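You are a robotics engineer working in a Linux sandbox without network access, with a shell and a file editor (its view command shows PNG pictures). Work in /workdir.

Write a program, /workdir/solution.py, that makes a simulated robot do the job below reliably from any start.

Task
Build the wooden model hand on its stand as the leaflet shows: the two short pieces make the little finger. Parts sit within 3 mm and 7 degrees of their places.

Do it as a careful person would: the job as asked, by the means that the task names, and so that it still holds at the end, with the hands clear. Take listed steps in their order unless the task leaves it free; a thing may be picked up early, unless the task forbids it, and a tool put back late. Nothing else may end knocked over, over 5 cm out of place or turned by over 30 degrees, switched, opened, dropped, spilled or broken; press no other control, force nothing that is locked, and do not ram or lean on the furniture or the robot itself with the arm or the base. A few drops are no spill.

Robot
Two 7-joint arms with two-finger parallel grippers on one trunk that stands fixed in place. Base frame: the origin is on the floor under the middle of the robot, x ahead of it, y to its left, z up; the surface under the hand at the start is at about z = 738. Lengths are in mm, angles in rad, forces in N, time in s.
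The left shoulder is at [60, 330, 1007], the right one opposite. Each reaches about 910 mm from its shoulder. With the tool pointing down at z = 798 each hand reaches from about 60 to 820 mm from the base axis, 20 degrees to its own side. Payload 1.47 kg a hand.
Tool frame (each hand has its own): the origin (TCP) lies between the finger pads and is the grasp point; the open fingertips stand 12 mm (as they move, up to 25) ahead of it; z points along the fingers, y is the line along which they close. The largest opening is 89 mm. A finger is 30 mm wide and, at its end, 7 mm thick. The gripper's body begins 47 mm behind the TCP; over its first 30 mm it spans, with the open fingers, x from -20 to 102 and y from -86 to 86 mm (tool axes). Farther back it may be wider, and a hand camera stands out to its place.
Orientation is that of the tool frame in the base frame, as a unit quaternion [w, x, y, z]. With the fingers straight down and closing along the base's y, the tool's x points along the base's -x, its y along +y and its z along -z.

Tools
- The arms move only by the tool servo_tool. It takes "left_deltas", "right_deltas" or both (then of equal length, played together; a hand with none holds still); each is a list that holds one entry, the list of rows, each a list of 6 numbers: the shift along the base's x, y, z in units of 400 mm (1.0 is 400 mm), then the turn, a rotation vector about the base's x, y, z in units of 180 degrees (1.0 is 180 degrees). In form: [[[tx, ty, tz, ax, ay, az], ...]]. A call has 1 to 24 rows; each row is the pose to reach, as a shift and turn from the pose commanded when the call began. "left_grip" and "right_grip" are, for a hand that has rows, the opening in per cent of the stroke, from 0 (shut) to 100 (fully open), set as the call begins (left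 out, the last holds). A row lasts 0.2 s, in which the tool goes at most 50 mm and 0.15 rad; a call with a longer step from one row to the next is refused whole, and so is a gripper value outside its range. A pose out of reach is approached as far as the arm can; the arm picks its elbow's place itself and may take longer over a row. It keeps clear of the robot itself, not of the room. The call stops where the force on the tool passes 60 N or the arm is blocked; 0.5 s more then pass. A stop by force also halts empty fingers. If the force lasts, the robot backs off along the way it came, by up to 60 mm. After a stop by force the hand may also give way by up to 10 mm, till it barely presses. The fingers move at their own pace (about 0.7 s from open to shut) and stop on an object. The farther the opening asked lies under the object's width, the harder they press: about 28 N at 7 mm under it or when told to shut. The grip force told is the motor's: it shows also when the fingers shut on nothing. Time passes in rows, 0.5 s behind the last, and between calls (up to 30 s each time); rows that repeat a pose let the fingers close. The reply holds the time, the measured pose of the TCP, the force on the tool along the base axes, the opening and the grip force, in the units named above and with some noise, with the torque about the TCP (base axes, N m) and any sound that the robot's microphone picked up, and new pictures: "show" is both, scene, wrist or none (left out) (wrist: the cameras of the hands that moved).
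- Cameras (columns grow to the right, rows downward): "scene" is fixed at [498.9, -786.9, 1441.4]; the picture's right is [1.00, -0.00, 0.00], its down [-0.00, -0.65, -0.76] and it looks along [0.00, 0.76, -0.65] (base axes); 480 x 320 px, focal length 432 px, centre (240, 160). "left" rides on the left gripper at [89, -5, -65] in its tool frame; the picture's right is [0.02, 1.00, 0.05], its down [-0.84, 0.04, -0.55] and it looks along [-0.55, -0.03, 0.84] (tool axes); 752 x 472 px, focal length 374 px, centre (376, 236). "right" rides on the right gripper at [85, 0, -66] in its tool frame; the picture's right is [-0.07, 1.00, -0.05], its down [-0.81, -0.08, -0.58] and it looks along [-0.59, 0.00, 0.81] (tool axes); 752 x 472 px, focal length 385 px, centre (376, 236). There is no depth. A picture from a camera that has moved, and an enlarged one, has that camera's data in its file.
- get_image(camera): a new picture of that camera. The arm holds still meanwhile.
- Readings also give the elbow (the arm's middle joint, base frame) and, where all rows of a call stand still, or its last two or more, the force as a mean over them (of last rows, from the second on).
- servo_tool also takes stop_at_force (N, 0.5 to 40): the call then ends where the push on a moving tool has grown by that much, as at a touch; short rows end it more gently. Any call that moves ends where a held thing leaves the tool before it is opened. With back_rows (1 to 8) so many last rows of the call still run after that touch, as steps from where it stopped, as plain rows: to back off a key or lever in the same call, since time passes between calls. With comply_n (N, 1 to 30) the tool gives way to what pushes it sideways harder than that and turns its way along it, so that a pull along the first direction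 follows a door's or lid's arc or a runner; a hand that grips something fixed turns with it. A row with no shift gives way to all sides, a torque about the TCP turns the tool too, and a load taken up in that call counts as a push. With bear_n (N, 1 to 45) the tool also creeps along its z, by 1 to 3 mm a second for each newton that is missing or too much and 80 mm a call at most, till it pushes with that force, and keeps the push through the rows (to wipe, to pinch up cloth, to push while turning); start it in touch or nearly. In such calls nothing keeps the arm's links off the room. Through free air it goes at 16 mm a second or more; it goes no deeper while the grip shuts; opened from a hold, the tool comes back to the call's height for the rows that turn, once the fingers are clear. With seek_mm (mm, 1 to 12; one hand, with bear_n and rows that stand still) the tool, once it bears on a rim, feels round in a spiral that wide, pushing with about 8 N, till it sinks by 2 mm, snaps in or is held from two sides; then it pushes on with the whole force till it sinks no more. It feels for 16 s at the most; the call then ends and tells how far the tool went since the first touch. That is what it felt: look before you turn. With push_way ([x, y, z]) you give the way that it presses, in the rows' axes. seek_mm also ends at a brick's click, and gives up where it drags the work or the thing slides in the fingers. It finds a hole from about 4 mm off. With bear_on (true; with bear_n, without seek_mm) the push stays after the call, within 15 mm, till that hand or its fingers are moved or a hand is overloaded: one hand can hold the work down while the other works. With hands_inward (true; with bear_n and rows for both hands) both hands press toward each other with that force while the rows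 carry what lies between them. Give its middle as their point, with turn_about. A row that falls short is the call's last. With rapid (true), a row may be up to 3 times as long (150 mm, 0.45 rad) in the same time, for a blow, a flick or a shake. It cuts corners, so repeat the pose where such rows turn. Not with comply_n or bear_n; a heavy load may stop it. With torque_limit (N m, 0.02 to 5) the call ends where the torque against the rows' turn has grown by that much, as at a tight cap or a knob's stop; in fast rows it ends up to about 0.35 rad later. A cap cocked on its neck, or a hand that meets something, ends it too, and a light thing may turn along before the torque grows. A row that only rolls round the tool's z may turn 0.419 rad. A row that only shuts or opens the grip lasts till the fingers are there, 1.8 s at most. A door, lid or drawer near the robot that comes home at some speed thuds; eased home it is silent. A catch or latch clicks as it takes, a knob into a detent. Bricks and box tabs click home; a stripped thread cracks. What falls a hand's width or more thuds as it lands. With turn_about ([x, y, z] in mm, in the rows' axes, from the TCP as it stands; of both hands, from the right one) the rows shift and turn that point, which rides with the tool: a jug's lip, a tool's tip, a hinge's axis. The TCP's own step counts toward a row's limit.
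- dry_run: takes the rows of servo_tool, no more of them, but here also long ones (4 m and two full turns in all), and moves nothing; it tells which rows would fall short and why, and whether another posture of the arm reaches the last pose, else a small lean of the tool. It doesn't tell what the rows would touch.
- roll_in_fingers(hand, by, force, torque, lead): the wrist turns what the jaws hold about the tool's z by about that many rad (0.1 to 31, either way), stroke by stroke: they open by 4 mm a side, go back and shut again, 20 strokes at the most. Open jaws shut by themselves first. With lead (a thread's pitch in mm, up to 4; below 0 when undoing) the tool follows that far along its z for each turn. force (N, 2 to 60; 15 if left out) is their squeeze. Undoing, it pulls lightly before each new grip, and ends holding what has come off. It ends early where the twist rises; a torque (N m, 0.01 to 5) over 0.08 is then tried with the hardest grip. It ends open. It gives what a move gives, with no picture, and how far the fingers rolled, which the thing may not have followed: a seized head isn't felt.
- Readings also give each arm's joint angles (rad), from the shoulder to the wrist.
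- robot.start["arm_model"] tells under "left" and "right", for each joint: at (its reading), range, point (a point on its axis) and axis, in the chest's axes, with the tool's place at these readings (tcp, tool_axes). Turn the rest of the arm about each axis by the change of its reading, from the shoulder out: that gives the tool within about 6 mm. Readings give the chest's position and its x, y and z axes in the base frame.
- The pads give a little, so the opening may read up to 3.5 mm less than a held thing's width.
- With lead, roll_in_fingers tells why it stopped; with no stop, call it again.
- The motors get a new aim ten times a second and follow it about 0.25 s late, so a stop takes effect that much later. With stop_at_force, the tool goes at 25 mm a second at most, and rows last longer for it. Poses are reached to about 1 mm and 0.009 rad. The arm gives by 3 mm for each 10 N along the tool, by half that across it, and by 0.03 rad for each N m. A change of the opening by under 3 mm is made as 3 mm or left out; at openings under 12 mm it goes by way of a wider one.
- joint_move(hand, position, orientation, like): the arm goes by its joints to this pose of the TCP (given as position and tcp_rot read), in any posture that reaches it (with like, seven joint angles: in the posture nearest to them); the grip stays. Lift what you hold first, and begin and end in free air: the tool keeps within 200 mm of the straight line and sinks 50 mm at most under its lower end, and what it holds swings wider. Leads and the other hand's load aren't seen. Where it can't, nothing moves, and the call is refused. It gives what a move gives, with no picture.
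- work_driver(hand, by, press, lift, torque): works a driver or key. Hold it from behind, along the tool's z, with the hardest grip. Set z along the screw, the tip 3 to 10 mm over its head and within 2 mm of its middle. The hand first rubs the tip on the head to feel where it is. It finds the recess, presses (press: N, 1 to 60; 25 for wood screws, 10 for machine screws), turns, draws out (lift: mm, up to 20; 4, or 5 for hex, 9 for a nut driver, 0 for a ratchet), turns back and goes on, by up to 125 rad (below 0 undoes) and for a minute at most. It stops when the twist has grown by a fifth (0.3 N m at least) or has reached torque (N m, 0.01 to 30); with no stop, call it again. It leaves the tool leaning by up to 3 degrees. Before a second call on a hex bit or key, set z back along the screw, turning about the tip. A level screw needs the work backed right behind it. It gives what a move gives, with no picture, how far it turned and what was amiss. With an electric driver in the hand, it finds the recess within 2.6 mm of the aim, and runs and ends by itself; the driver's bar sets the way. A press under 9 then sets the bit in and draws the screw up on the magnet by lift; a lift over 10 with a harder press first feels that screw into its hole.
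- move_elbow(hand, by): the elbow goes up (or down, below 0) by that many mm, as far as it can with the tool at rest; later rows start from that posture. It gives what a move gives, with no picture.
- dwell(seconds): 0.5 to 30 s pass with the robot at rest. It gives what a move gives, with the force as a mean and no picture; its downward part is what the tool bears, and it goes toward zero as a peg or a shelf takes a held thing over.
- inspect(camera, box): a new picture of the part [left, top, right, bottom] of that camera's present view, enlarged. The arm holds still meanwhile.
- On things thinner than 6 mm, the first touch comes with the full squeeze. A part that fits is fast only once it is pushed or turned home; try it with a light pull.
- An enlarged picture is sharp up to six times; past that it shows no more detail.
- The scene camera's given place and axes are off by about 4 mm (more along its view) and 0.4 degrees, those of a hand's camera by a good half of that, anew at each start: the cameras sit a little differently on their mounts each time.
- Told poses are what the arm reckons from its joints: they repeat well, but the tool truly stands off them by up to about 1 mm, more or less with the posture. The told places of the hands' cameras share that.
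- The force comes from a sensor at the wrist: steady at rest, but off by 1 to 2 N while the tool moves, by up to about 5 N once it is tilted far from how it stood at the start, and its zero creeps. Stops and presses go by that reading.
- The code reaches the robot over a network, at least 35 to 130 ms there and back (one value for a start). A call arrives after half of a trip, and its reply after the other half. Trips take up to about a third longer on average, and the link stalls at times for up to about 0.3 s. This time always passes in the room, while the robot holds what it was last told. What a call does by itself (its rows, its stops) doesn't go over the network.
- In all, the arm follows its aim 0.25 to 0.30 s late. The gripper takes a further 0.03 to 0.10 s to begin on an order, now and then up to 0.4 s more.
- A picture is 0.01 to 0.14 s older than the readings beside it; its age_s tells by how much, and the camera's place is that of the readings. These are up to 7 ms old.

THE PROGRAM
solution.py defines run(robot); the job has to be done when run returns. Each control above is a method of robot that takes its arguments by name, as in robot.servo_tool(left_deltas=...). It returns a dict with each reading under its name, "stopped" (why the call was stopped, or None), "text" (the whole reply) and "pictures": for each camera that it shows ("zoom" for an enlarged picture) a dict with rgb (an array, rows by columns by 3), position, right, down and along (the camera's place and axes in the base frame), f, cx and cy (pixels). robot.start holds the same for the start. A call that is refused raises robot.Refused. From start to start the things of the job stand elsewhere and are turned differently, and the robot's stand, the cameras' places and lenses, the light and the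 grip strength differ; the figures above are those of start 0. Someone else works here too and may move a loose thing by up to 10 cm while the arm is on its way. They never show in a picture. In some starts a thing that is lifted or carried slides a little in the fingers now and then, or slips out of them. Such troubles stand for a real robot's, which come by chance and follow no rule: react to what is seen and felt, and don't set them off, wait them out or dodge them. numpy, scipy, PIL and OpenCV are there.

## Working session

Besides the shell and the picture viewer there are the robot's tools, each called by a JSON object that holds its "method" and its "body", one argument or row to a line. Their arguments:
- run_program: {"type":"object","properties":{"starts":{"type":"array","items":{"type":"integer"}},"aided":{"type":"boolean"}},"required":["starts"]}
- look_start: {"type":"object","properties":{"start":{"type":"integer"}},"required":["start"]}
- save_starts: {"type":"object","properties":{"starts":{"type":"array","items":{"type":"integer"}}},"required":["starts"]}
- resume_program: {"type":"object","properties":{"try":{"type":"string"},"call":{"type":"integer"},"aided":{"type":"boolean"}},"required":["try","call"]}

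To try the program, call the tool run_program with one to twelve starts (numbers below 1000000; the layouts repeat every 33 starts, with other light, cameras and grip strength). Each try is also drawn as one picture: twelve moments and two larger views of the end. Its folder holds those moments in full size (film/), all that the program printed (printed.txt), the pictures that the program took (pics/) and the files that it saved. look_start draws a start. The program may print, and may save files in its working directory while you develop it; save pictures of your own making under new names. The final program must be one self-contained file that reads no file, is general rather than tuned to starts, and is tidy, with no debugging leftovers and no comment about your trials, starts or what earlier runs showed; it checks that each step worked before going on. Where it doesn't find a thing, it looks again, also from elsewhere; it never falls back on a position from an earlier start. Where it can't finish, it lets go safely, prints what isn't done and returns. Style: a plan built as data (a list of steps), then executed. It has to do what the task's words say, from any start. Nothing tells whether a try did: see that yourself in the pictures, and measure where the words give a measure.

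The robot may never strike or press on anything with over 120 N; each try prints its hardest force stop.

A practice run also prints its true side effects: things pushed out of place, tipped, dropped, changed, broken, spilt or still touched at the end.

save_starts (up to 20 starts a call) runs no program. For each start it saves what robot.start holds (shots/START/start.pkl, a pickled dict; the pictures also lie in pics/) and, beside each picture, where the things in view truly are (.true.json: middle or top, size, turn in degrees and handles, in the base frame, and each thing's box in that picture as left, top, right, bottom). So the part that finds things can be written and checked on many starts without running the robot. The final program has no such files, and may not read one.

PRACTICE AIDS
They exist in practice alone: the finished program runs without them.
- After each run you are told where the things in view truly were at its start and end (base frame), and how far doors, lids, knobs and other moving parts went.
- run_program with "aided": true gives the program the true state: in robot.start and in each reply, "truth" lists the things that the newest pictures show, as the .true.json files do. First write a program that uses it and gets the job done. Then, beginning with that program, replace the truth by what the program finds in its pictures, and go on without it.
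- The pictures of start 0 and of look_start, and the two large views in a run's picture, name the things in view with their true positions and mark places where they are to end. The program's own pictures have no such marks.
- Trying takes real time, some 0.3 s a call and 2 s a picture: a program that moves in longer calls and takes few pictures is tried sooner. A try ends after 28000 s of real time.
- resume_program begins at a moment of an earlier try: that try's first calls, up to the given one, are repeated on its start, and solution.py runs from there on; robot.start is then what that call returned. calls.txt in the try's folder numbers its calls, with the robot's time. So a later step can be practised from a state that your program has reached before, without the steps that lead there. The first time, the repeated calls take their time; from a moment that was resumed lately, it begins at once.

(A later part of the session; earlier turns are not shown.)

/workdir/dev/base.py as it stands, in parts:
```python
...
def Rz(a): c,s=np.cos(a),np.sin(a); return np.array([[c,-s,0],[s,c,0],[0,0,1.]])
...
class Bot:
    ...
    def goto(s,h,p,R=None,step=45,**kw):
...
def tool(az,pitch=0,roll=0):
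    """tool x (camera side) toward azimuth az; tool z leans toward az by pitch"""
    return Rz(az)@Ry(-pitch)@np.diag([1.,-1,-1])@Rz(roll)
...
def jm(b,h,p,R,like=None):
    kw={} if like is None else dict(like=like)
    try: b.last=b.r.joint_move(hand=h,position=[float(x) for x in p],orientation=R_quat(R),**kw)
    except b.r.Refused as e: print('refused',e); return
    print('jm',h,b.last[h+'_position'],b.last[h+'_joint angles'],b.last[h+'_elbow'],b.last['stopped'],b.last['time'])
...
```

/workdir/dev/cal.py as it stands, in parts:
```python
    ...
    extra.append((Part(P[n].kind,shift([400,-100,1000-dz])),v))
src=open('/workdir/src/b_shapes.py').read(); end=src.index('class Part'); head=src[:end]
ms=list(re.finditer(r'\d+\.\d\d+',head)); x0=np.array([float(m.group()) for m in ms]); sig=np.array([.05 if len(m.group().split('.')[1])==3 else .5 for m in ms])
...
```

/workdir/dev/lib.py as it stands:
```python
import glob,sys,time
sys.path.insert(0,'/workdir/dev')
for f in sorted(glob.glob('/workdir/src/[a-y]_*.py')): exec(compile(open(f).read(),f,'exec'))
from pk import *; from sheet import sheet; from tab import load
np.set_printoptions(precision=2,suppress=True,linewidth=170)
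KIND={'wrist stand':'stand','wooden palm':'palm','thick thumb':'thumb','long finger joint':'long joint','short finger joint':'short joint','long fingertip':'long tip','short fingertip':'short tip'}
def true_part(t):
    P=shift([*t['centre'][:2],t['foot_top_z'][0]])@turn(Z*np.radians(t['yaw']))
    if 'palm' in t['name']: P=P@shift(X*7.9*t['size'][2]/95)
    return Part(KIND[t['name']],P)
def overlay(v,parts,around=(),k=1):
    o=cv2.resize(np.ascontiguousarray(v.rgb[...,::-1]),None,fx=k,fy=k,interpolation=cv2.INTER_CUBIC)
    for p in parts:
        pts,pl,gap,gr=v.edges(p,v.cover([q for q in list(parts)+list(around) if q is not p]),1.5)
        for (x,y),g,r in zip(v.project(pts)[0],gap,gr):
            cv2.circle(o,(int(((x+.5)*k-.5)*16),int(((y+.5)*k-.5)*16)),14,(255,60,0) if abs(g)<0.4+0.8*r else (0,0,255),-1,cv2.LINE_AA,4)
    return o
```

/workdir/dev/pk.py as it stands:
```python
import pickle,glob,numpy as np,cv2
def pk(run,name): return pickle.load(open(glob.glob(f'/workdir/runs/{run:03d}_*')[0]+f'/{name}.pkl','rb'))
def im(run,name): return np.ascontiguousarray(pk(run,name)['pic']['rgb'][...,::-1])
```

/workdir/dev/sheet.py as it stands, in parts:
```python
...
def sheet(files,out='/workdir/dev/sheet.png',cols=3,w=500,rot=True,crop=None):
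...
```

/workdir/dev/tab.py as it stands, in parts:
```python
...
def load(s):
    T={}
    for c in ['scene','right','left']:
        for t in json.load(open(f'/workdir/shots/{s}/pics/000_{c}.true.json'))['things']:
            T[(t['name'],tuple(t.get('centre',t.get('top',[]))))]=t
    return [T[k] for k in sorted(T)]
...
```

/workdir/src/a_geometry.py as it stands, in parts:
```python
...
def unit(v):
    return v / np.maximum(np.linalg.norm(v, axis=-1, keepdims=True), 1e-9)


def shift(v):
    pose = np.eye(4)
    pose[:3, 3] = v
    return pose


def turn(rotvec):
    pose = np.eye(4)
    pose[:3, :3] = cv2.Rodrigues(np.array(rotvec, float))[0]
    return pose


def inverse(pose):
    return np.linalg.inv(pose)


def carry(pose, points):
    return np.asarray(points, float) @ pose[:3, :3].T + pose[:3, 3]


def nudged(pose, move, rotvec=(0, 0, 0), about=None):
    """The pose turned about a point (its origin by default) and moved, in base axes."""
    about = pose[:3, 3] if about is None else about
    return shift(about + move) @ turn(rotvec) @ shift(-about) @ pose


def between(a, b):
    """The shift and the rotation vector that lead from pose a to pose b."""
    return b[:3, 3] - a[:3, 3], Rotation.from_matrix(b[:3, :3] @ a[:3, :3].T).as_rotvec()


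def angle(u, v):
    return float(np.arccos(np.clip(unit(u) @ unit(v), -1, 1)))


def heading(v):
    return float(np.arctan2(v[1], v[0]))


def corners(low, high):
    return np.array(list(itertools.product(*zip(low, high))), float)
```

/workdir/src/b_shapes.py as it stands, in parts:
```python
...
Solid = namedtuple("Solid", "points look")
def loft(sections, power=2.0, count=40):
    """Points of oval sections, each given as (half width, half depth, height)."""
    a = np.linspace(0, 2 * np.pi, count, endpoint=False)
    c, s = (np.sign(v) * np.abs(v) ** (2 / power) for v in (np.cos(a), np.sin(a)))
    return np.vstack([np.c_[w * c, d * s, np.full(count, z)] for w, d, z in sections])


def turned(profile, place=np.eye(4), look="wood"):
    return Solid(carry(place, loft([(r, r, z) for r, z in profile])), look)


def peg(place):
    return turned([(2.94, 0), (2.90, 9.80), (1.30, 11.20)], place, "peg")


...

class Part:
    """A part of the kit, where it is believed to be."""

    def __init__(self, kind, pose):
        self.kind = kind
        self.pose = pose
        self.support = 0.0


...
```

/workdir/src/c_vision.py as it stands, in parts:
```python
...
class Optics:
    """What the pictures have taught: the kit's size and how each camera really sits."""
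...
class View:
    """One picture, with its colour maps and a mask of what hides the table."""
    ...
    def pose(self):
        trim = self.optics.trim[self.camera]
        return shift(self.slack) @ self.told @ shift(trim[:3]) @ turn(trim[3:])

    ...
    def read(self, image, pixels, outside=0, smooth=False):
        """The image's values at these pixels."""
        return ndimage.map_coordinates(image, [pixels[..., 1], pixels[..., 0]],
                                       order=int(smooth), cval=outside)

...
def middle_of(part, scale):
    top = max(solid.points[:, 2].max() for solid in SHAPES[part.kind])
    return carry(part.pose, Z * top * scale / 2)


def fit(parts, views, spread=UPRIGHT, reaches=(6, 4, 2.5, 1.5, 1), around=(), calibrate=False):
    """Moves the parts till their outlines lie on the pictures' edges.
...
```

```bash
cd /workdir; cp dev/shapes_fit.py src/b_shapes.py; python3 - <<'E'
import re
f='/workdir/src/b_shapes.py'; s=open(f).read()
a=s.index('def peg('); b=s.index('class Part')
s=s[:a]+'''PEG_LENGTH = 11.5
TENON_LENGTH = 16.0


def peg(place):
    return turned([(2.9, 0), (2.9, 10.2), (1.7, PEG_LENGTH)], place, "peg")


def ball(r):
    return turned([(r - 2.35, 0), (r - 1.05, 2), (r - 0.45, 4.2), (r - 1.2, 8)])


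def joint(r, length):
    body = [(r - 0.3, 8), (r, 9.2), (0.94 * r, length - 1.2), (0.82 * r, length)]
    return [ball(r), turned(body), peg(shift(length * Z))]


def fingertip(r, waist, length):
    lower = [(r - 0.3, 8), (r, 9.2), (0.945 * r, waist - 1), (0.87 * r, waist)]
    ring = [(0.9 * r, waist), (0.875 * r, waist + 2), (0.825 * r, waist + 5)]
    upper = [(0.885 * r, waist + 5), (0.92 * r, waist + 6), (0.82 * r, length - 0.34 * r),
             (0.68 * r, length - 0.11 * r), (0.4 * r, length)]
    return [ball(r), turned(lower), turned(ring), turned(upper)]


SEATS = {
    "wrist": shift([0, 0, 46.2]),
    "thumb": shift([-50, 0, 36.6]) @ turn(-np.radians(35) * Y),
    "index": shift([-33, 0, 78.5]),
    "middle": shift([-11, 0, 83.5]),
    "ring": shift([11, 0, 79.5]),
    "little": shift([32.5, 0, 73.5]),
    "long joint": shift([0, 0, 35.4]),
    "short joint": shift([0, 0, 23.5]),
}
FINGERS = ("index", "middle", "ring", "little")


def palm():
    body = [(21.1, 12.6, 0), (23.8, 14.9, 2), (32.7, 16.7, 18), (40, 16, 36),
            (43.7, 13.5, 60), (42.8, 11.6, 70), (40.5, 9.3, 72)]
    root = [(7.1, -30), (12.6, -18), (11.8, -1.5), (10.7, 0)]
    knuckle = [(10.3, -12), (9.5, -0.9), (8.2, 0)]
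    solids = [Solid(loft(body, 3.4), "wood"), turned(root, SEATS["thumb"]), peg(SEATS["thumb"])]
    for finger in FINGERS:
        solids += [turned(knuckle, SEATS[finger]), peg(SEATS[finger])]
    return solids


def stand():
    tenon = np.vstack([corners([-11.15, -5.1, 46], [11.15, 5.1, 61.3]),
                       corners([-9.9, -4, 46], [9.9, 4, 62.2])])
    return [turned([(52.5, 0), (55, 2.5), (55, 12.8), (53.9, 15.1)], look="dark"),
            turned([(24.4, 16), (20.8, 34.9), (17, 37)]),
            turned([(16, 37), (19, 42), (18.2, 44.6), (17.4, 46.2)]),
            Solid(tenon, "wood")]


SHAPES = {
    "stand": stand(),
    "palm": palm(),
    "thumb": fingertip(11.5, 28.5, 56),
    "long joint": joint(9.3, 35.4),
    "short joint": joint(8.1, 23.5),
    "long tip": fingertip(8.6, 24.8, 49.1),
    "short tip": fingertip(7.5, 18.5, 36.2),
}
HEIGHT = {kind: max(s.points[:, 2].max() for s in solids) for kind, solids in SHAPES.items()}
RADIUS = {kind: max(s.points[:, 1].max() for s in solids) for kind, solids in SHAPES.items()}


'''+s[b:]
open(f,'w').write(s)
f='/workdir/src/c_vision.py'; s=open(f).read()
s=s.replace('''    top = max(solid.points[:, 2].max() for solid in SHAPES[part.kind])
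    return carry(part.pose, Z * top * scale / 2)''','''    return carry(part.pose, Z * HEIGHT[part.kind] * scale / 2)''')
open(f,'w').write(s)
E
cat > dev/e5.py <<'E'
def run(robot):
    b=Bot(robot); s=1.063; z0=737.6
    import io,contextlib
    def go(*a,**k):
        with contextlib.redirect_stdout(io.StringIO()): return b.goto('right',*a,**k)
    def step(d,**k):
        o=robot.servo_tool(right_deltas=[[[d[0]/400,d[1]/400,d[2]/400,0,0,0]]*2],**k); b.last=o; return o
    def probe(goal,fmax):
        out=[]; n=0
        while n<18:
            o=step([0,0,-2]); n+=1; d=np.round(np.array(o['right_position'])-goal,1)
            out.append(f"{d[2]}:{o['right_ft_force'][2]}"+''.join(' '+l for l in o['text'].split('\n') if 'sound' in l or 'heard' in l or 'click' in l))
            if o['right_ft_force'][2]>fmax: break
        print(' '.join(out),'| end',d,o['right_ft_force'],o['right_moment'])
    jm(b,'right',[500,-200,1000.],tool(0.2),[0.3,0,0,1.7,0,1.5,0])
    jm(b,'left',[330,350,1050],tool(-0.2),[0,0,0,1.7,0,1.5,0])
    jm(b,'right',[500,-200,745.],tool(0.2),[0.3,0,0,1.7,0,1.5,0])
    go([500,-200,1000.])
    c=np.array([714.8,-262.8,z0+64]); R=tool(np.radians(45.7),0.15)
    go(c+[0,0,80],R,grip=60); go(c+[0,0,10]); go(c); go(c,grip=0); go(c+[0,0,100],step=15)
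    g=np.array([640.7,-176,z0+64+46.2*s]); R=tool(np.radians(91.7),0.15)
    go(g+[0,0,50],R); go(g+[0,0,30],R); go(g+[0,0,20]); probe(g,25)
    for i in range(7): o=step([0,0,2]); print('pull',round(o['right_position'][2]-g[2],1),o['right_ft_force'])
    probe(g,15); step([0,0,4]); step([0,0,0],right_grip=60); go(g+[0,0,80])
    c=np.array([392.6,-69.3,z0+37]); go(c+[0,0,140],tool(0.6),grip=45); go(c+[0,0,10]); go(c); go(c,grip=0); go(c+[0,0,200])
    g=np.array([640.7,-176,z0+37+(46.2+78.5)*s])+Rz(np.radians(91.7))@[-33*s,0,0]; R=tool(np.radians(91.7))
    go(g+[0,0,50],R)
    for off in ([3,0],[2.2,0],[1.5,0],[0,-2.2],[0,-1.5],[0,2.2],[0,1.5],[-1.5,0],[0,0]):
        go(g+[*off,24],R); go(g+[*off,16]); print(off); probe(g,8 if any(off) else 25)
        if not any(off):
            for i in range(6): o=step([0,0,2]); print('pull',round(o['right_position'][2]-g[2],1),o['right_ft_force'])
            probe(g,15); step([0,0,4]); step([0,0,0],right_grip=35)
        go(b.pose('right')[0]+[0,0,25],step=8)
    go(g+[0,0,90])
    print('\n'*3000)
E
cat dev/base.py dev/e5.py > solution.py
```

```text
(no output)
```

{"method": "run_program", "body": {
  "starts": [0],
  "aided": true
}}

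```text
start 0: the program ran to its end; ended at 179 s after 165 calls; force stops 1, the hardest at 60 N; side effects: none; picture: runs/008_start0/film.png
truly, at the start (base frame, mm): wrist stand middle [641.0, -176.0, 770.0], turned 92.0 degrees; wooden palm middle [710.0, -268.0, 788.0], turned 46.0 degrees; long finger joint middle [393.0, -69.0, 762.0], turned -94.0 degrees; long fingertip middle [478.0, -163.0, 764.0], turned -6.0 degrees; long finger joint middle [473.0, 99.0, 762.0], turned 154.0 degrees; long fingertip middle [585.0, 161.0, 764.0], turned 152.0 degrees; long finger joint middle [637.0, -52.0, 762.0], turned 53.0 degrees; long fingertip middle [585.0, 16.0, 776.0], turned -32.0 degrees; short finger joint middle [466.0, -107.0, 756.0], turned 127.0 degrees; short fingertip middle [431.0, 66.0, 757.0], turned -150.0 degrees; thick thumb middle [536.0, -39.0, 780.0], turned 70.0 degrees; peg board middle [516.0, 6.0, 748.0], turned -69.0 degrees
truly, at the end (base frame, mm): wrist stand middle [643.0, -175.0, 770.0], turned 92.0 degrees; wooden palm middle [643.0, -183.0, 837.0], turned 92.0 degrees; long finger joint middle [644.0, -209.0, 894.0], turned -37.0 degrees; long fingertip middle [425.0, -146.0, 746.0], turned 87.0 degrees; long finger joint middle [473.0, 99.0, 762.0], turned 154.0 degrees; long fingertip middle [585.0, 161.0, 764.0], turned 152.0 degrees; long finger joint middle [637.0, -52.0, 762.0], turned 53.0 degrees; long fingertip middle [585.0, 16.0, 776.0], turned -32.0 degrees; short finger joint middle [466.0, -107.0, 756.0], turned 127.0 degrees; short fingertip middle [431.0, 66.0, 757.0], turned -150.0 degrees; thick thumb middle [536.0, -39.0, 780.0], turned 70.0 degrees; grooved post middle [736.0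, -408.0, 820.0], turned -64.0 degrees; grooved post middle [792.0, -380.0, 820.0], turned -64.0 degrees; leaflet middle [862.0, -29.0, 874.0], turned -66.0 degrees; post holder middle [792.0, -380.0, 748.0], turned -64.0 degrees; sight stem middle [848.0, -353.0, 769.0], turned -64.0 degrees
```

```bash
cd /workdir; d=$(ls -d runs/* | tail -1); echo $d; cut -c1-300 $d/printed.txt | grep .
```

```text
runs/008_start0
jm right [500.3, -200.3, 999.7] [0.375, -0.056, -0.087, 2.009, -0.002, 1.19, 0.087] [95.1, -320.9, 1302.2] None 3.7
jm left [329.6, 349.8, 1050.4] [-0.056, -0.728, -0.01, 2.419, -0.009, 1.449, -0.262] [-96.1, 322.0, 1261.0] None 7.0
jm right [501.9, -202.5, 748.5] [-0.511, 0.525, 0.771, 2.244, -0.677, 0.614, 0.569] [234.1, -385.9, 1242.1] None 8.7
17.3:-1.1 15.2:-1.1 13.4:-1.0 11.4:-1.3 9.0:-1.1 7.5:-1.1 5.4:-1.3 3.4:-1.1 1.0:-1.2 -0.3:-0.4 -0.4:2.9 -0.5:6.0 -0.3:9.5 -0.3:11.2 -0.3:15.5 -0.3:20.2 -0.4:18.6 -0.5:24.6 | end [ 2.1  0.5 -0.5] [-7.8, -4.1, 24.6] [-0.19, 0.73, -0.06]
pull -0.6 [-6.5, -2.6, 23.0]
pull -0.6 [-5.9, -2.5, 19.1]
pull -0.6 [-3.6, -1.0, 14.4]
pull -0.6 [0.0, 0.5, 10.5]
pull -0.6 [0.8, 1.3, 7.5]
pull -0.8 [0.6, 1.0, 4.6]
pull -0.8 [0.9, 1.4, 2.7]
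-0.8:5.5 -0.8:7.8 -0.8:11.5 -0.8:14.3 -0.8:16.6 | end [ 2.2  0.1 -0.8] [-1.5, -0.8, 16.6] [-0.07, 0.28, -0.04]
[3, 0]
14.7:0.0 12.5:0.0 11.1:1.2 11.1:3.7 11.0:6.8 11.0:9.8 | end [ 4.3 -0.4 11. ] [-1.2, -2.0, 9.8] [-0.07, 0.05, 0.0]
[2.2, 0]
13.3:-0.1 11.6:-0.2 9.4:-0.1 7.3:-0.2 5.4:-0.1 3.2:0.0 1.1:0.2 -0.9:0.0 -1.5:2.5 -1.5:5.6 -1.6:8.9 | end [ 2.8  0.4 -1.6] [-2.3, -1.5, 8.9] [-0.06, 0.09, 0.02]
[1.5, 0]
14.1:0.2 11.7:0.0 9.9:0.1 7.5:0.3 5.9:0.4 4.0:0.0 1.8:-0.2 -0.2:-0.1 -1.4:1.4 -1.5:3.4 -1.6:6.2 -1.6:9.5 | end [ 2.  -0.1 -1.6] [-0.9, -1.3, 9.5] [-0.06, 0.04, 0.01]
[0, -2.2]
14.0:0.0 12.0:-0.3 11.1:2.3 11.0:5.4 10.8:8.3 | end [ 0.5 -2.1 10.8] [-0.8, -1.5, 8.3] [-0.03, -0.03, 0.0]
[0, -1.5]
13.3:-0.2 11.4:-0.2 11.1:2.8 11.0:6.1 10.9:8.8 | end [ 1.3 -1.8 10.9] [-1.0, -1.8, 8.8] [-0.04, 0.0, 0.0]
[0, 2.2]
14.1:0.0 11.9:-0.1 10.1:0.9 9.9:3.3 10.0:6.4 9.8:9.1 | end [1.6 1.3 9.8] [-1.4, -3.2, 9.1] [-0.15, -0.06, 0.01]
[0, 1.5]
13.7:-0.2 11.9:0.0 11.1:2.4 10.8:5.2 10.7:7.7 10.7:11.1 | end [ 0.6  1.7 10.7] [-1.2, -2.3, 11.1] [-0.17, -0.05, -0.01]
[-1.5, 0]
13.1:-0.1 11.0:-0.1 11.0:2.9 11.0:6.1 11.0:7.5 11.0:11.7 | end [-0.2 -0.7 11. ] [-1.9, -2.2, 11.7] [-0.12, -0.02, 0.0]
[0, 0]
13.9:-0.5 11.5:-0.3 11.2:2.5 11.1:6.5 11.1:9.7 11.0:10.9 10.8:13.7 10.8:16.6 10.8:19.3 -1.8:0.5 -1.9:3.6 -1.9:6.4 -1.8:9.2 -1.8:12.4 -1.9:15.2 -1.8:18.0 -1.9:21.4 -1.7:24.6 | end [ 1.9 -0.1 -1.7] [-4.4, -4.9, 24.6] [-0.11, 0.26, 0.04]
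pull -1.8 [-2.4, -3.8, 21.2]
pull -1.8 [-1.1, -2.9, 17.8]
pull -1.8 [-1.3, -2.5, 14.9]
pull -1.8 [-0.6, -1.8, 12.0]
pull -1.9 [-0.1, -1.3, 9.0]
pull -1.8 [0.1, -1.2, 6.3]
-1.9:9.0 -1.8:12.0 -1.9:15.1 | end [ 1.4 -0.3 -1.9] [-1.2, -2.4, 15.1] [-0.06, 0.07, 0.01]
```

```bash
cd /workdir
cat > src/d_arms.py <<'E'
# -------------------------------------------------------------------- arms

STROKE = 88.7
EASY_POSTURE = np.array([0, 0, 0, 1.7, 0, 1.3, 0])
SKEW = np.cross(np.eye(3)[:, None], -np.eye(3))


class Setback(Exception):
    """A step did not go as planned; it may be tried anew."""


class Link:
    """The robot's controls and its latest readings."""

    def __init__(self, robot):
        self.robot = robot
        self.readings = robot.start

    def call(self, control, **arguments):
        try:
            reply = getattr(self.robot, control)(**arguments)
        except self.robot.Refused as refusal:
            raise Setback(f"{control} was refused: {refusal}") from None
        if "left_position" in reply:
            self.readings = reply
        return reply


class Arm:
    """One arm: its readings, its kinematics and its plain moves."""

    def __init__(self, link, name):
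        self.link, self.name = link, name
        start = link.robot.start
        model = start["arm_model"][name]
        chest = np.array(start["chest position"], float)
        self.zero = np.array(model["at"])
        self.limits = np.array(model["range"]) + [0.12, -0.12]
        self.limits[3] = [0.72, 2.75]
        self.points = np.array(model["point"]) + chest
        self.axes = unit(np.array(model["axis"], float))
        self.skews = np.einsum("ji,ikl->jkl", self.axes, SKEW)
        self.tool = shift(model["tcp"] + chest)
        self.tool[:3, :3] = Rotation.from_matrix(np.array(model["tool_axes"]).T).as_matrix()
        self.shoulder = self.points[0]
        self.side = np.sign(self.shoulder[1])
        self.held = None
        self.grip = None

    @property
    def pose(self):
        w, x, y, z = self.link.readings[f"{self.name}_tcp_rot"]
        pose = shift(self.link.readings[f"{self.name}_position"])
        pose[:3, :3] = Rotation.from_quat([x, y, z, w]).as_matrix()
        return pose

    @property
    def joints(self):
        return np.array(self.link.readings[f"{self.name}_joint angles"], float)

    @property
    def opening(self):
        return self.link.readings[f"{self.name}_opening"]

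    def frames(self, joints):
        """The tool's pose, and a point and the axis of each joint."""
        a = (joints - self.zero)[:, None, None]
        turns = np.eye(3) + np.sin(a) * self.skews + (1 - np.cos(a)) * (self.skews @ self.skews)
        chain = np.tile(np.eye(4), (7, 1, 1))
        chain[:, :3, :3] = turns
        chain[:, :3, 3] = self.points - np.einsum("jkl,jl->jk", turns, self.points)
        for j in range(1, 7):
            chain[j] = chain[j - 1] @ chain[j]
        points = np.einsum("jkl,jl->jk", chain[:, :3, :3], self.points) + chain[:, :3, 3]
        return chain[6] @ self.tool, points, np.einsum("jkl,jl->jk", chain[:, :3, :3], self.axes)

    def skeleton(self, joints):
        """Points along the middle of the links, from the shoulder to the flange."""
        tool, points, _ = self.frames(joints)
        knots = [points[0], points[3], points[4], carry(tool, -250 * Z), carry(tool, -200 * Z)]
        return np.vstack([np.linspace(a, b, n) for a, b, n in zip(knots, knots[1:], (6, 8, 3, 2))])

    def strain(self, tool):
        """A quick cost of a pose from how far the arm stretches and the wrist rolls."""
        out = carry(tool, -247 * Z) - self.shoulder
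        across = unit(out - (out @ tool[:3, 2]) * tool[:3, 2])
        stretch = np.linalg.norm(out - 76 * across)
        if stretch > 640:
            return np.inf
        return (max(0, stretch - 540) / 70) ** 2 + 0.15 * angle(across + 0.5 * Z, tool[:3, 0]) ** 2

    def posture(self, goal):
        """Joint angles for this pose with the elbow up, or None."""
        if not np.isfinite(self.strain(goal)):
            return None
        rest = EASY_POSTURE.copy()
        rest[0] = self.axes[0, 2] * heading(carry(goal, -247 * Z) - self.shoulder)
        joints = rest.copy()
        weights = np.array([0.3, 0, 0.6, 0, 0.15, 0, 0])
        for count in range(40):
            tool, points, axes = self.frames(joints)
            move, rotvec = between(tool, goal)
            error = np.r_[move / 300, rotvec]
            slope = np.vstack([np.cross(axes, tool[:3, 3] - points).T / 300, axes.T])
            if count > 10 and np.abs(error).max() < 3e-4:
                joints[6] = (joints[6] + np.pi) % (2 * np.pi) - np.pi
                inside = np.all((joints > self.limits[:, 0]) & (joints < self.limits[:, 1]))
                nimble = np.linalg.svd(slope, compute_uv=False)[-1] > 0.04
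                return joints if inside and nimble else None
            solver = np.linalg.solve(slope @ slope.T + 1e-4 * np.eye(6), slope).T
            ease = weights * (rest - joints) * (count < 10)
            step = solver @ (error - slope @ ease) + ease
            joints += step * min(1, 0.6 / max(np.abs(step).max(), 1e-9))
            joints[3] = max(joints[3], 0.55)
        return None

    def moved(self, reply):
        """Carries the held part's pose along, and notices if it is gone."""
        if self.held:
            self.held.pose = self.pose @ self.grip
            if self.opening < 2.0:
                part, self.held = self.held, None
                part.support = 0.0
                raise Setback(f"the {part.kind} is no longer in the fingers")
        return reply["stopped"]

    def servo(self, rows, **options):
        rows = [[float(v) for v in np.r_[move / 400, rotvec / np.pi]] for move, rotvec in rows]
        return self.moved(self.link.call("servo_tool", **{f"{self.name}_deltas": [rows]}, **options))

    def slide(self, goal, pace=20.0, force=None):
        """Goes straight to the goal, by pace mm a row; returns why it stopped, if it did."""
        move, rotvec = between(self.pose, goal)
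        if np.linalg.norm(rotvec) < 0.009:
            rotvec = np.zeros(3)
        count = int(np.clip(np.ceil(max(np.linalg.norm(move) / pace,
                                        np.linalg.norm(rotvec) / 0.1)), 1, 23))
        shares = [*np.arange(1, count + 1) / count, 1.0]
        options = {"stop_at_force": force} if force else {}
        return self.servo([(move * s, rotvec * s) for s in shares], **options)

    def set_opening(self, width):
        percent = float(np.clip(100 * width / STROKE, 0, 100))
        self.servo([(np.zeros(3), np.zeros(3))] * 3, **{f"{self.name}_grip": percent})

    def swing(self, joints):
        """Goes by the joints to this posture."""
        goal = self.frames(joints)[0]
        x, y, z, w = Rotation.from_matrix(goal[:3, :3]).as_quat().tolist()
        stopped = self.moved(self.link.call(
            "joint_move", hand=self.name, position=goal[:3, 3].tolist(),
            orientation=[w, x, y, z], like=joints.tolist()))
        if np.linalg.norm(between(self.pose, goal)[0]) > 10:
            raise Setback(f"the {self.name} arm fell short: {stopped}")


E
cat > dev/e6.py <<'E'
import pickle
def aimed(mount, eye, target, roll):
    along = unit(np.asarray(target, float) - eye)
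    up = unit(Z + 0.5 * X)
    right = unit(np.cross(along, up))
    pose = shift(eye); pose[:3, :3] = np.array([right, np.cross(along, right), along]).T
    return pose @ turn(roll * Z) @ inverse(mount)
def run(robot):
    link=Link(robot); arms={n:Arm(link,n) for n in('left','right')}; op=Optics(); out=[]
    strip=lambda r:{k:v for k,v in r.items() if k!='pictures'}
    for n,p in robot.start['pictures'].items(): out.append((n,p,strip(link.readings)))
    mounts={n:inverse(a.pose)@View(robot.start['pictures'][n],n,op).told for n,a in arms.items()}
    for a in arms.values():
        a.slide(nudged(a.pose,Z*max(0,1085-a.pose[2,3])),40)
    def go(a,eye,tg,roll=0):
        m=np.array([1,a.side,1]); g=aimed(mounts[a.name],eye*m+[0,30,0],np.r_[tg,740]*m+[0,30,0],roll*a.side); q=a.posture(g)
        q0=a.joints; low=min(a.frames(q0+(q-q0)*t)[0][2,3] for t in np.linspace(0,1,20))
        a.swing(q); print(a.name,g[:3,3].round(),round(low),q.round(2),(a.joints-q).round(2),between(a.pose,g)[0].round(1),link.readings['time'])
    def shot(n): out.append((n,link.call('get_image',camera=n)['pictures'][n],strip(link.readings)))
    park=([400,500,1180],[560,250])
    for a in arms.values(): go(a,*park)
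    for n in ('left','right','scene'): shot(n)
    for a in arms.values():
        for eye,tg in (([380,150,1180],[540,120]),([700,130,1180],[720,100]),([660,470,1180],[660,280])):
            go(a,eye,tg); shot(a.name)
        go(a,*park)
    pickle.dump(out,open('survey.pkl','wb'))
    print('\n'*3000)
E
cat src/[a-d]_*.py dev/e6.py > solution.py; cd dev; python3 - <<'E'
from lib import *
class R: start=pickle.load(open('../shots/0/start.pkl','rb'))
l=Link(R); a=Arm(l,'left')
print(a.frames(a.joints)[0]-a.pose)
from base import tool
g=shift([330,350,1050]); g[:3,:3]=tool(-.2); t=time.time(); print(a.posture(g),time.time()-t)
E
```

```text
[[ 0.   -0.    0.    0.17]
 [-0.   -0.    0.    0.57]
 [-0.    0.    0.   -0.01]
 [ 0.    0.    0.    0.  ]]
[-0.07 -0.72 -0.    2.42 -0.    1.45 -0.27] 0.001983165740966797
```

{"method": "run_program", "body": {
  "starts": [9]
}}

```text
start 9: the program crashed; ended at 11 s after 7 calls; force stops 0; side effects: none; picture: runs/009_start9/film.png
truly, at the start (base frame, mm): wrist stand middle [596.0, 461.0, 764.0], turned -105.0 degrees; wooden palm middle [732.0, 466.0, 781.0], turned 78.0 degrees; long finger joint middle [328.0, 505.0, 756.0], turned 178.0 degrees; long fingertip middle [429.0, 485.0, 770.0], turned 46.0 degrees; long finger joint middle [552.0, 256.0, 756.0], turned 117.0 degrees; long fingertip middle [616.0, 353.0, 757.0], turned -175.0 degrees; long finger joint middle [357.0, 276.0, 756.0], turned 15.0 degrees; long fingertip middle [311.0, 472.0, 757.0], turned 121.0 degrees; short finger joint middle [478.0, 334.0, 750.0], turned -77.0 degrees; short fingertip middle [433.0, 357.0, 739.0], turned -113.0 degrees; thick thumb middle [819.0, 514.0, 761.0], turned 135.0 degrees;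 peg board middle [375.0, 439.0, 742.0], turned -23.0 degrees; leaflet middle [571.0, 683.0, 867.0], turned -10.0 degrees
truly, at the end (base frame, mm): wrist stand middle [596.0, 461.0, 764.0], turned -105.0 degrees; wooden palm middle [732.0, 466.0, 781.0], turned 78.0 degrees; long finger joint middle [328.0, 505.0, 756.0], turned 178.0 degrees; long fingertip middle [429.0, 485.0, 770.0], turned 46.0 degrees; long finger joint middle [552.0, 256.0, 756.0], turned 117.0 degrees; long fingertip middle [616.0, 353.0, 757.0], turned -175.0 degrees; long finger joint middle [357.0, 276.0, 756.0], turned 15.0 degrees; long fingertip middle [311.0, 472.0, 757.0], turned 121.0 degrees; short finger joint middle [478.0, 334.0, 750.0], turned -77.0 degrees; short fingertip middle [433.0, 357.0, 739.0], turned -113.0 degrees; thick thumb middle [819.0, 514.0, 761.0], turned 135.0 degrees; peg board middle [375.0, 439.0, 742.0], turned -23.0 degrees; leaflet middle [571.0, 683.0, 867.0], turned -10.0 degrees; light switch rocker middle [488.0, 874.0, 1185.0], turned to 7.0 degrees (shut -7.0, open 7.0)
truly, parts that move: light switch rocker turns from -7 (shut) to 7 (open) degrees: 7 at the start, 7 to 7 on the way, 7 at the end
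left [ 399.  505. 1076.] 1063 [-1.   -0.38 -0.04  2.37  1.02  1.47 -1.76] [ 0.  0. -0. -0.  0.  0.  0.] [ 0.1 -0.7  0.7] 7.8
right [ 399. -439. 1076.] 1068 [-0.87 -0.57 -0.06  2.56  1.1   1.41 -1.67] [ 0.03 -0.   -0.02  0.   -0.01 -0.01  0.  ] [0.5 0.3 0.3] 10.4
Traceback (most recent call last):
  File "solution.py", line 557, in run
    go(a,eye,tg); shot(a.name)
    ~~^^^^^^^^^^
  File "solution.py", line 549, in go
    q0=a.joints; low=min(a.frames(q0+(q-q0)*t)[0][2,3] for t in np.linspace(0,1,20))
                     ~~~^^^^^^^^^^^^^^^^^^^^^^^^^^^^^^^^^^^^^^^^^^^^^^^^^^^^^^^^^^^^
  File "solution.py", line 549, in <genexpr>
    q0=a.joints; low=min(a.frames(q0+(q-q0)*t)[0][2,3] for t in np.linspace(0,1,20))
                                      ~^~~
TypeError: unsupported operand type(s) for -: 'NoneType' and 'float'
```

```bash
cd /workdir; d=$(ls -d runs/* | tail -1); echo $d; cut -c1-300 $d/printed.txt | grep .; cd dev; python3 -c "
from lib import *
S=pickle.load(open('../$d/survey.pkl','rb')); sheet([np.ascontiguousarray(p['rgb'][...,::-1]) for n,p,r in S[3:]],cols=3,w=480,rot=False)"
```

```text
runs/009_start9
left [ 399.  505. 1076.] 1063 [-1.   -0.38 -0.04  2.37  1.02  1.47 -1.76] [ 0.  0. -0. -0.  0.  0.  0.] [ 0.1 -0.7  0.7] 7.8
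right [ 399. -439. 1076.] 1068 [-0.87 -0.57 -0.06  2.56  1.1   1.41 -1.67] [ 0.03 -0.   -0.02  0.   -0.01 -0.01  0.  ] [0.5 0.3 0.3] 10.4
Traceback (most recent call last):
  File "solution.py", line 557, in run
    go(a,eye,tg); shot(a.name)
    ~~^^^^^^^^^^
  File "solution.py", line 549, in go
    q0=a.joints; low=min(a.frames(q0+(q-q0)*t)[0][2,3] for t in np.linspace(0,1,20))
                     ~~~^^^^^^^^^^^^^^^^^^^^^^^^^^^^^^^^^^^^^^^^^^^^^^^^^^^^^^^^^^^^
  File "solution.py", line 549, in <genexpr>
    q0=a.joints; low=min(a.frames(q0+(q-q0)*t)[0][2,3] for t in np.linspace(0,1,20))
                                      ~^~~
TypeError: unsupported operand type(s) for -: 'NoneType' and 'float'Traceback (most recent call last):
  File "<string>", line 3, in <module>
    S=pickle.load(open('../runs/009_start9/survey.pkl','rb')); sheet([np.ascontiguousarray(p['rgb'][...,::-1]) for n,p,r in S[3:]],cols=3,w=480,rot=False)
                  ~~~~^^^^^^^^^^^^^^^^^^^^^^^^^^^^^^^^^^^^^^
FileNotFoundError: [Errno 2] No such file or directory: '../runs/009_start9/survey.pkl'
```

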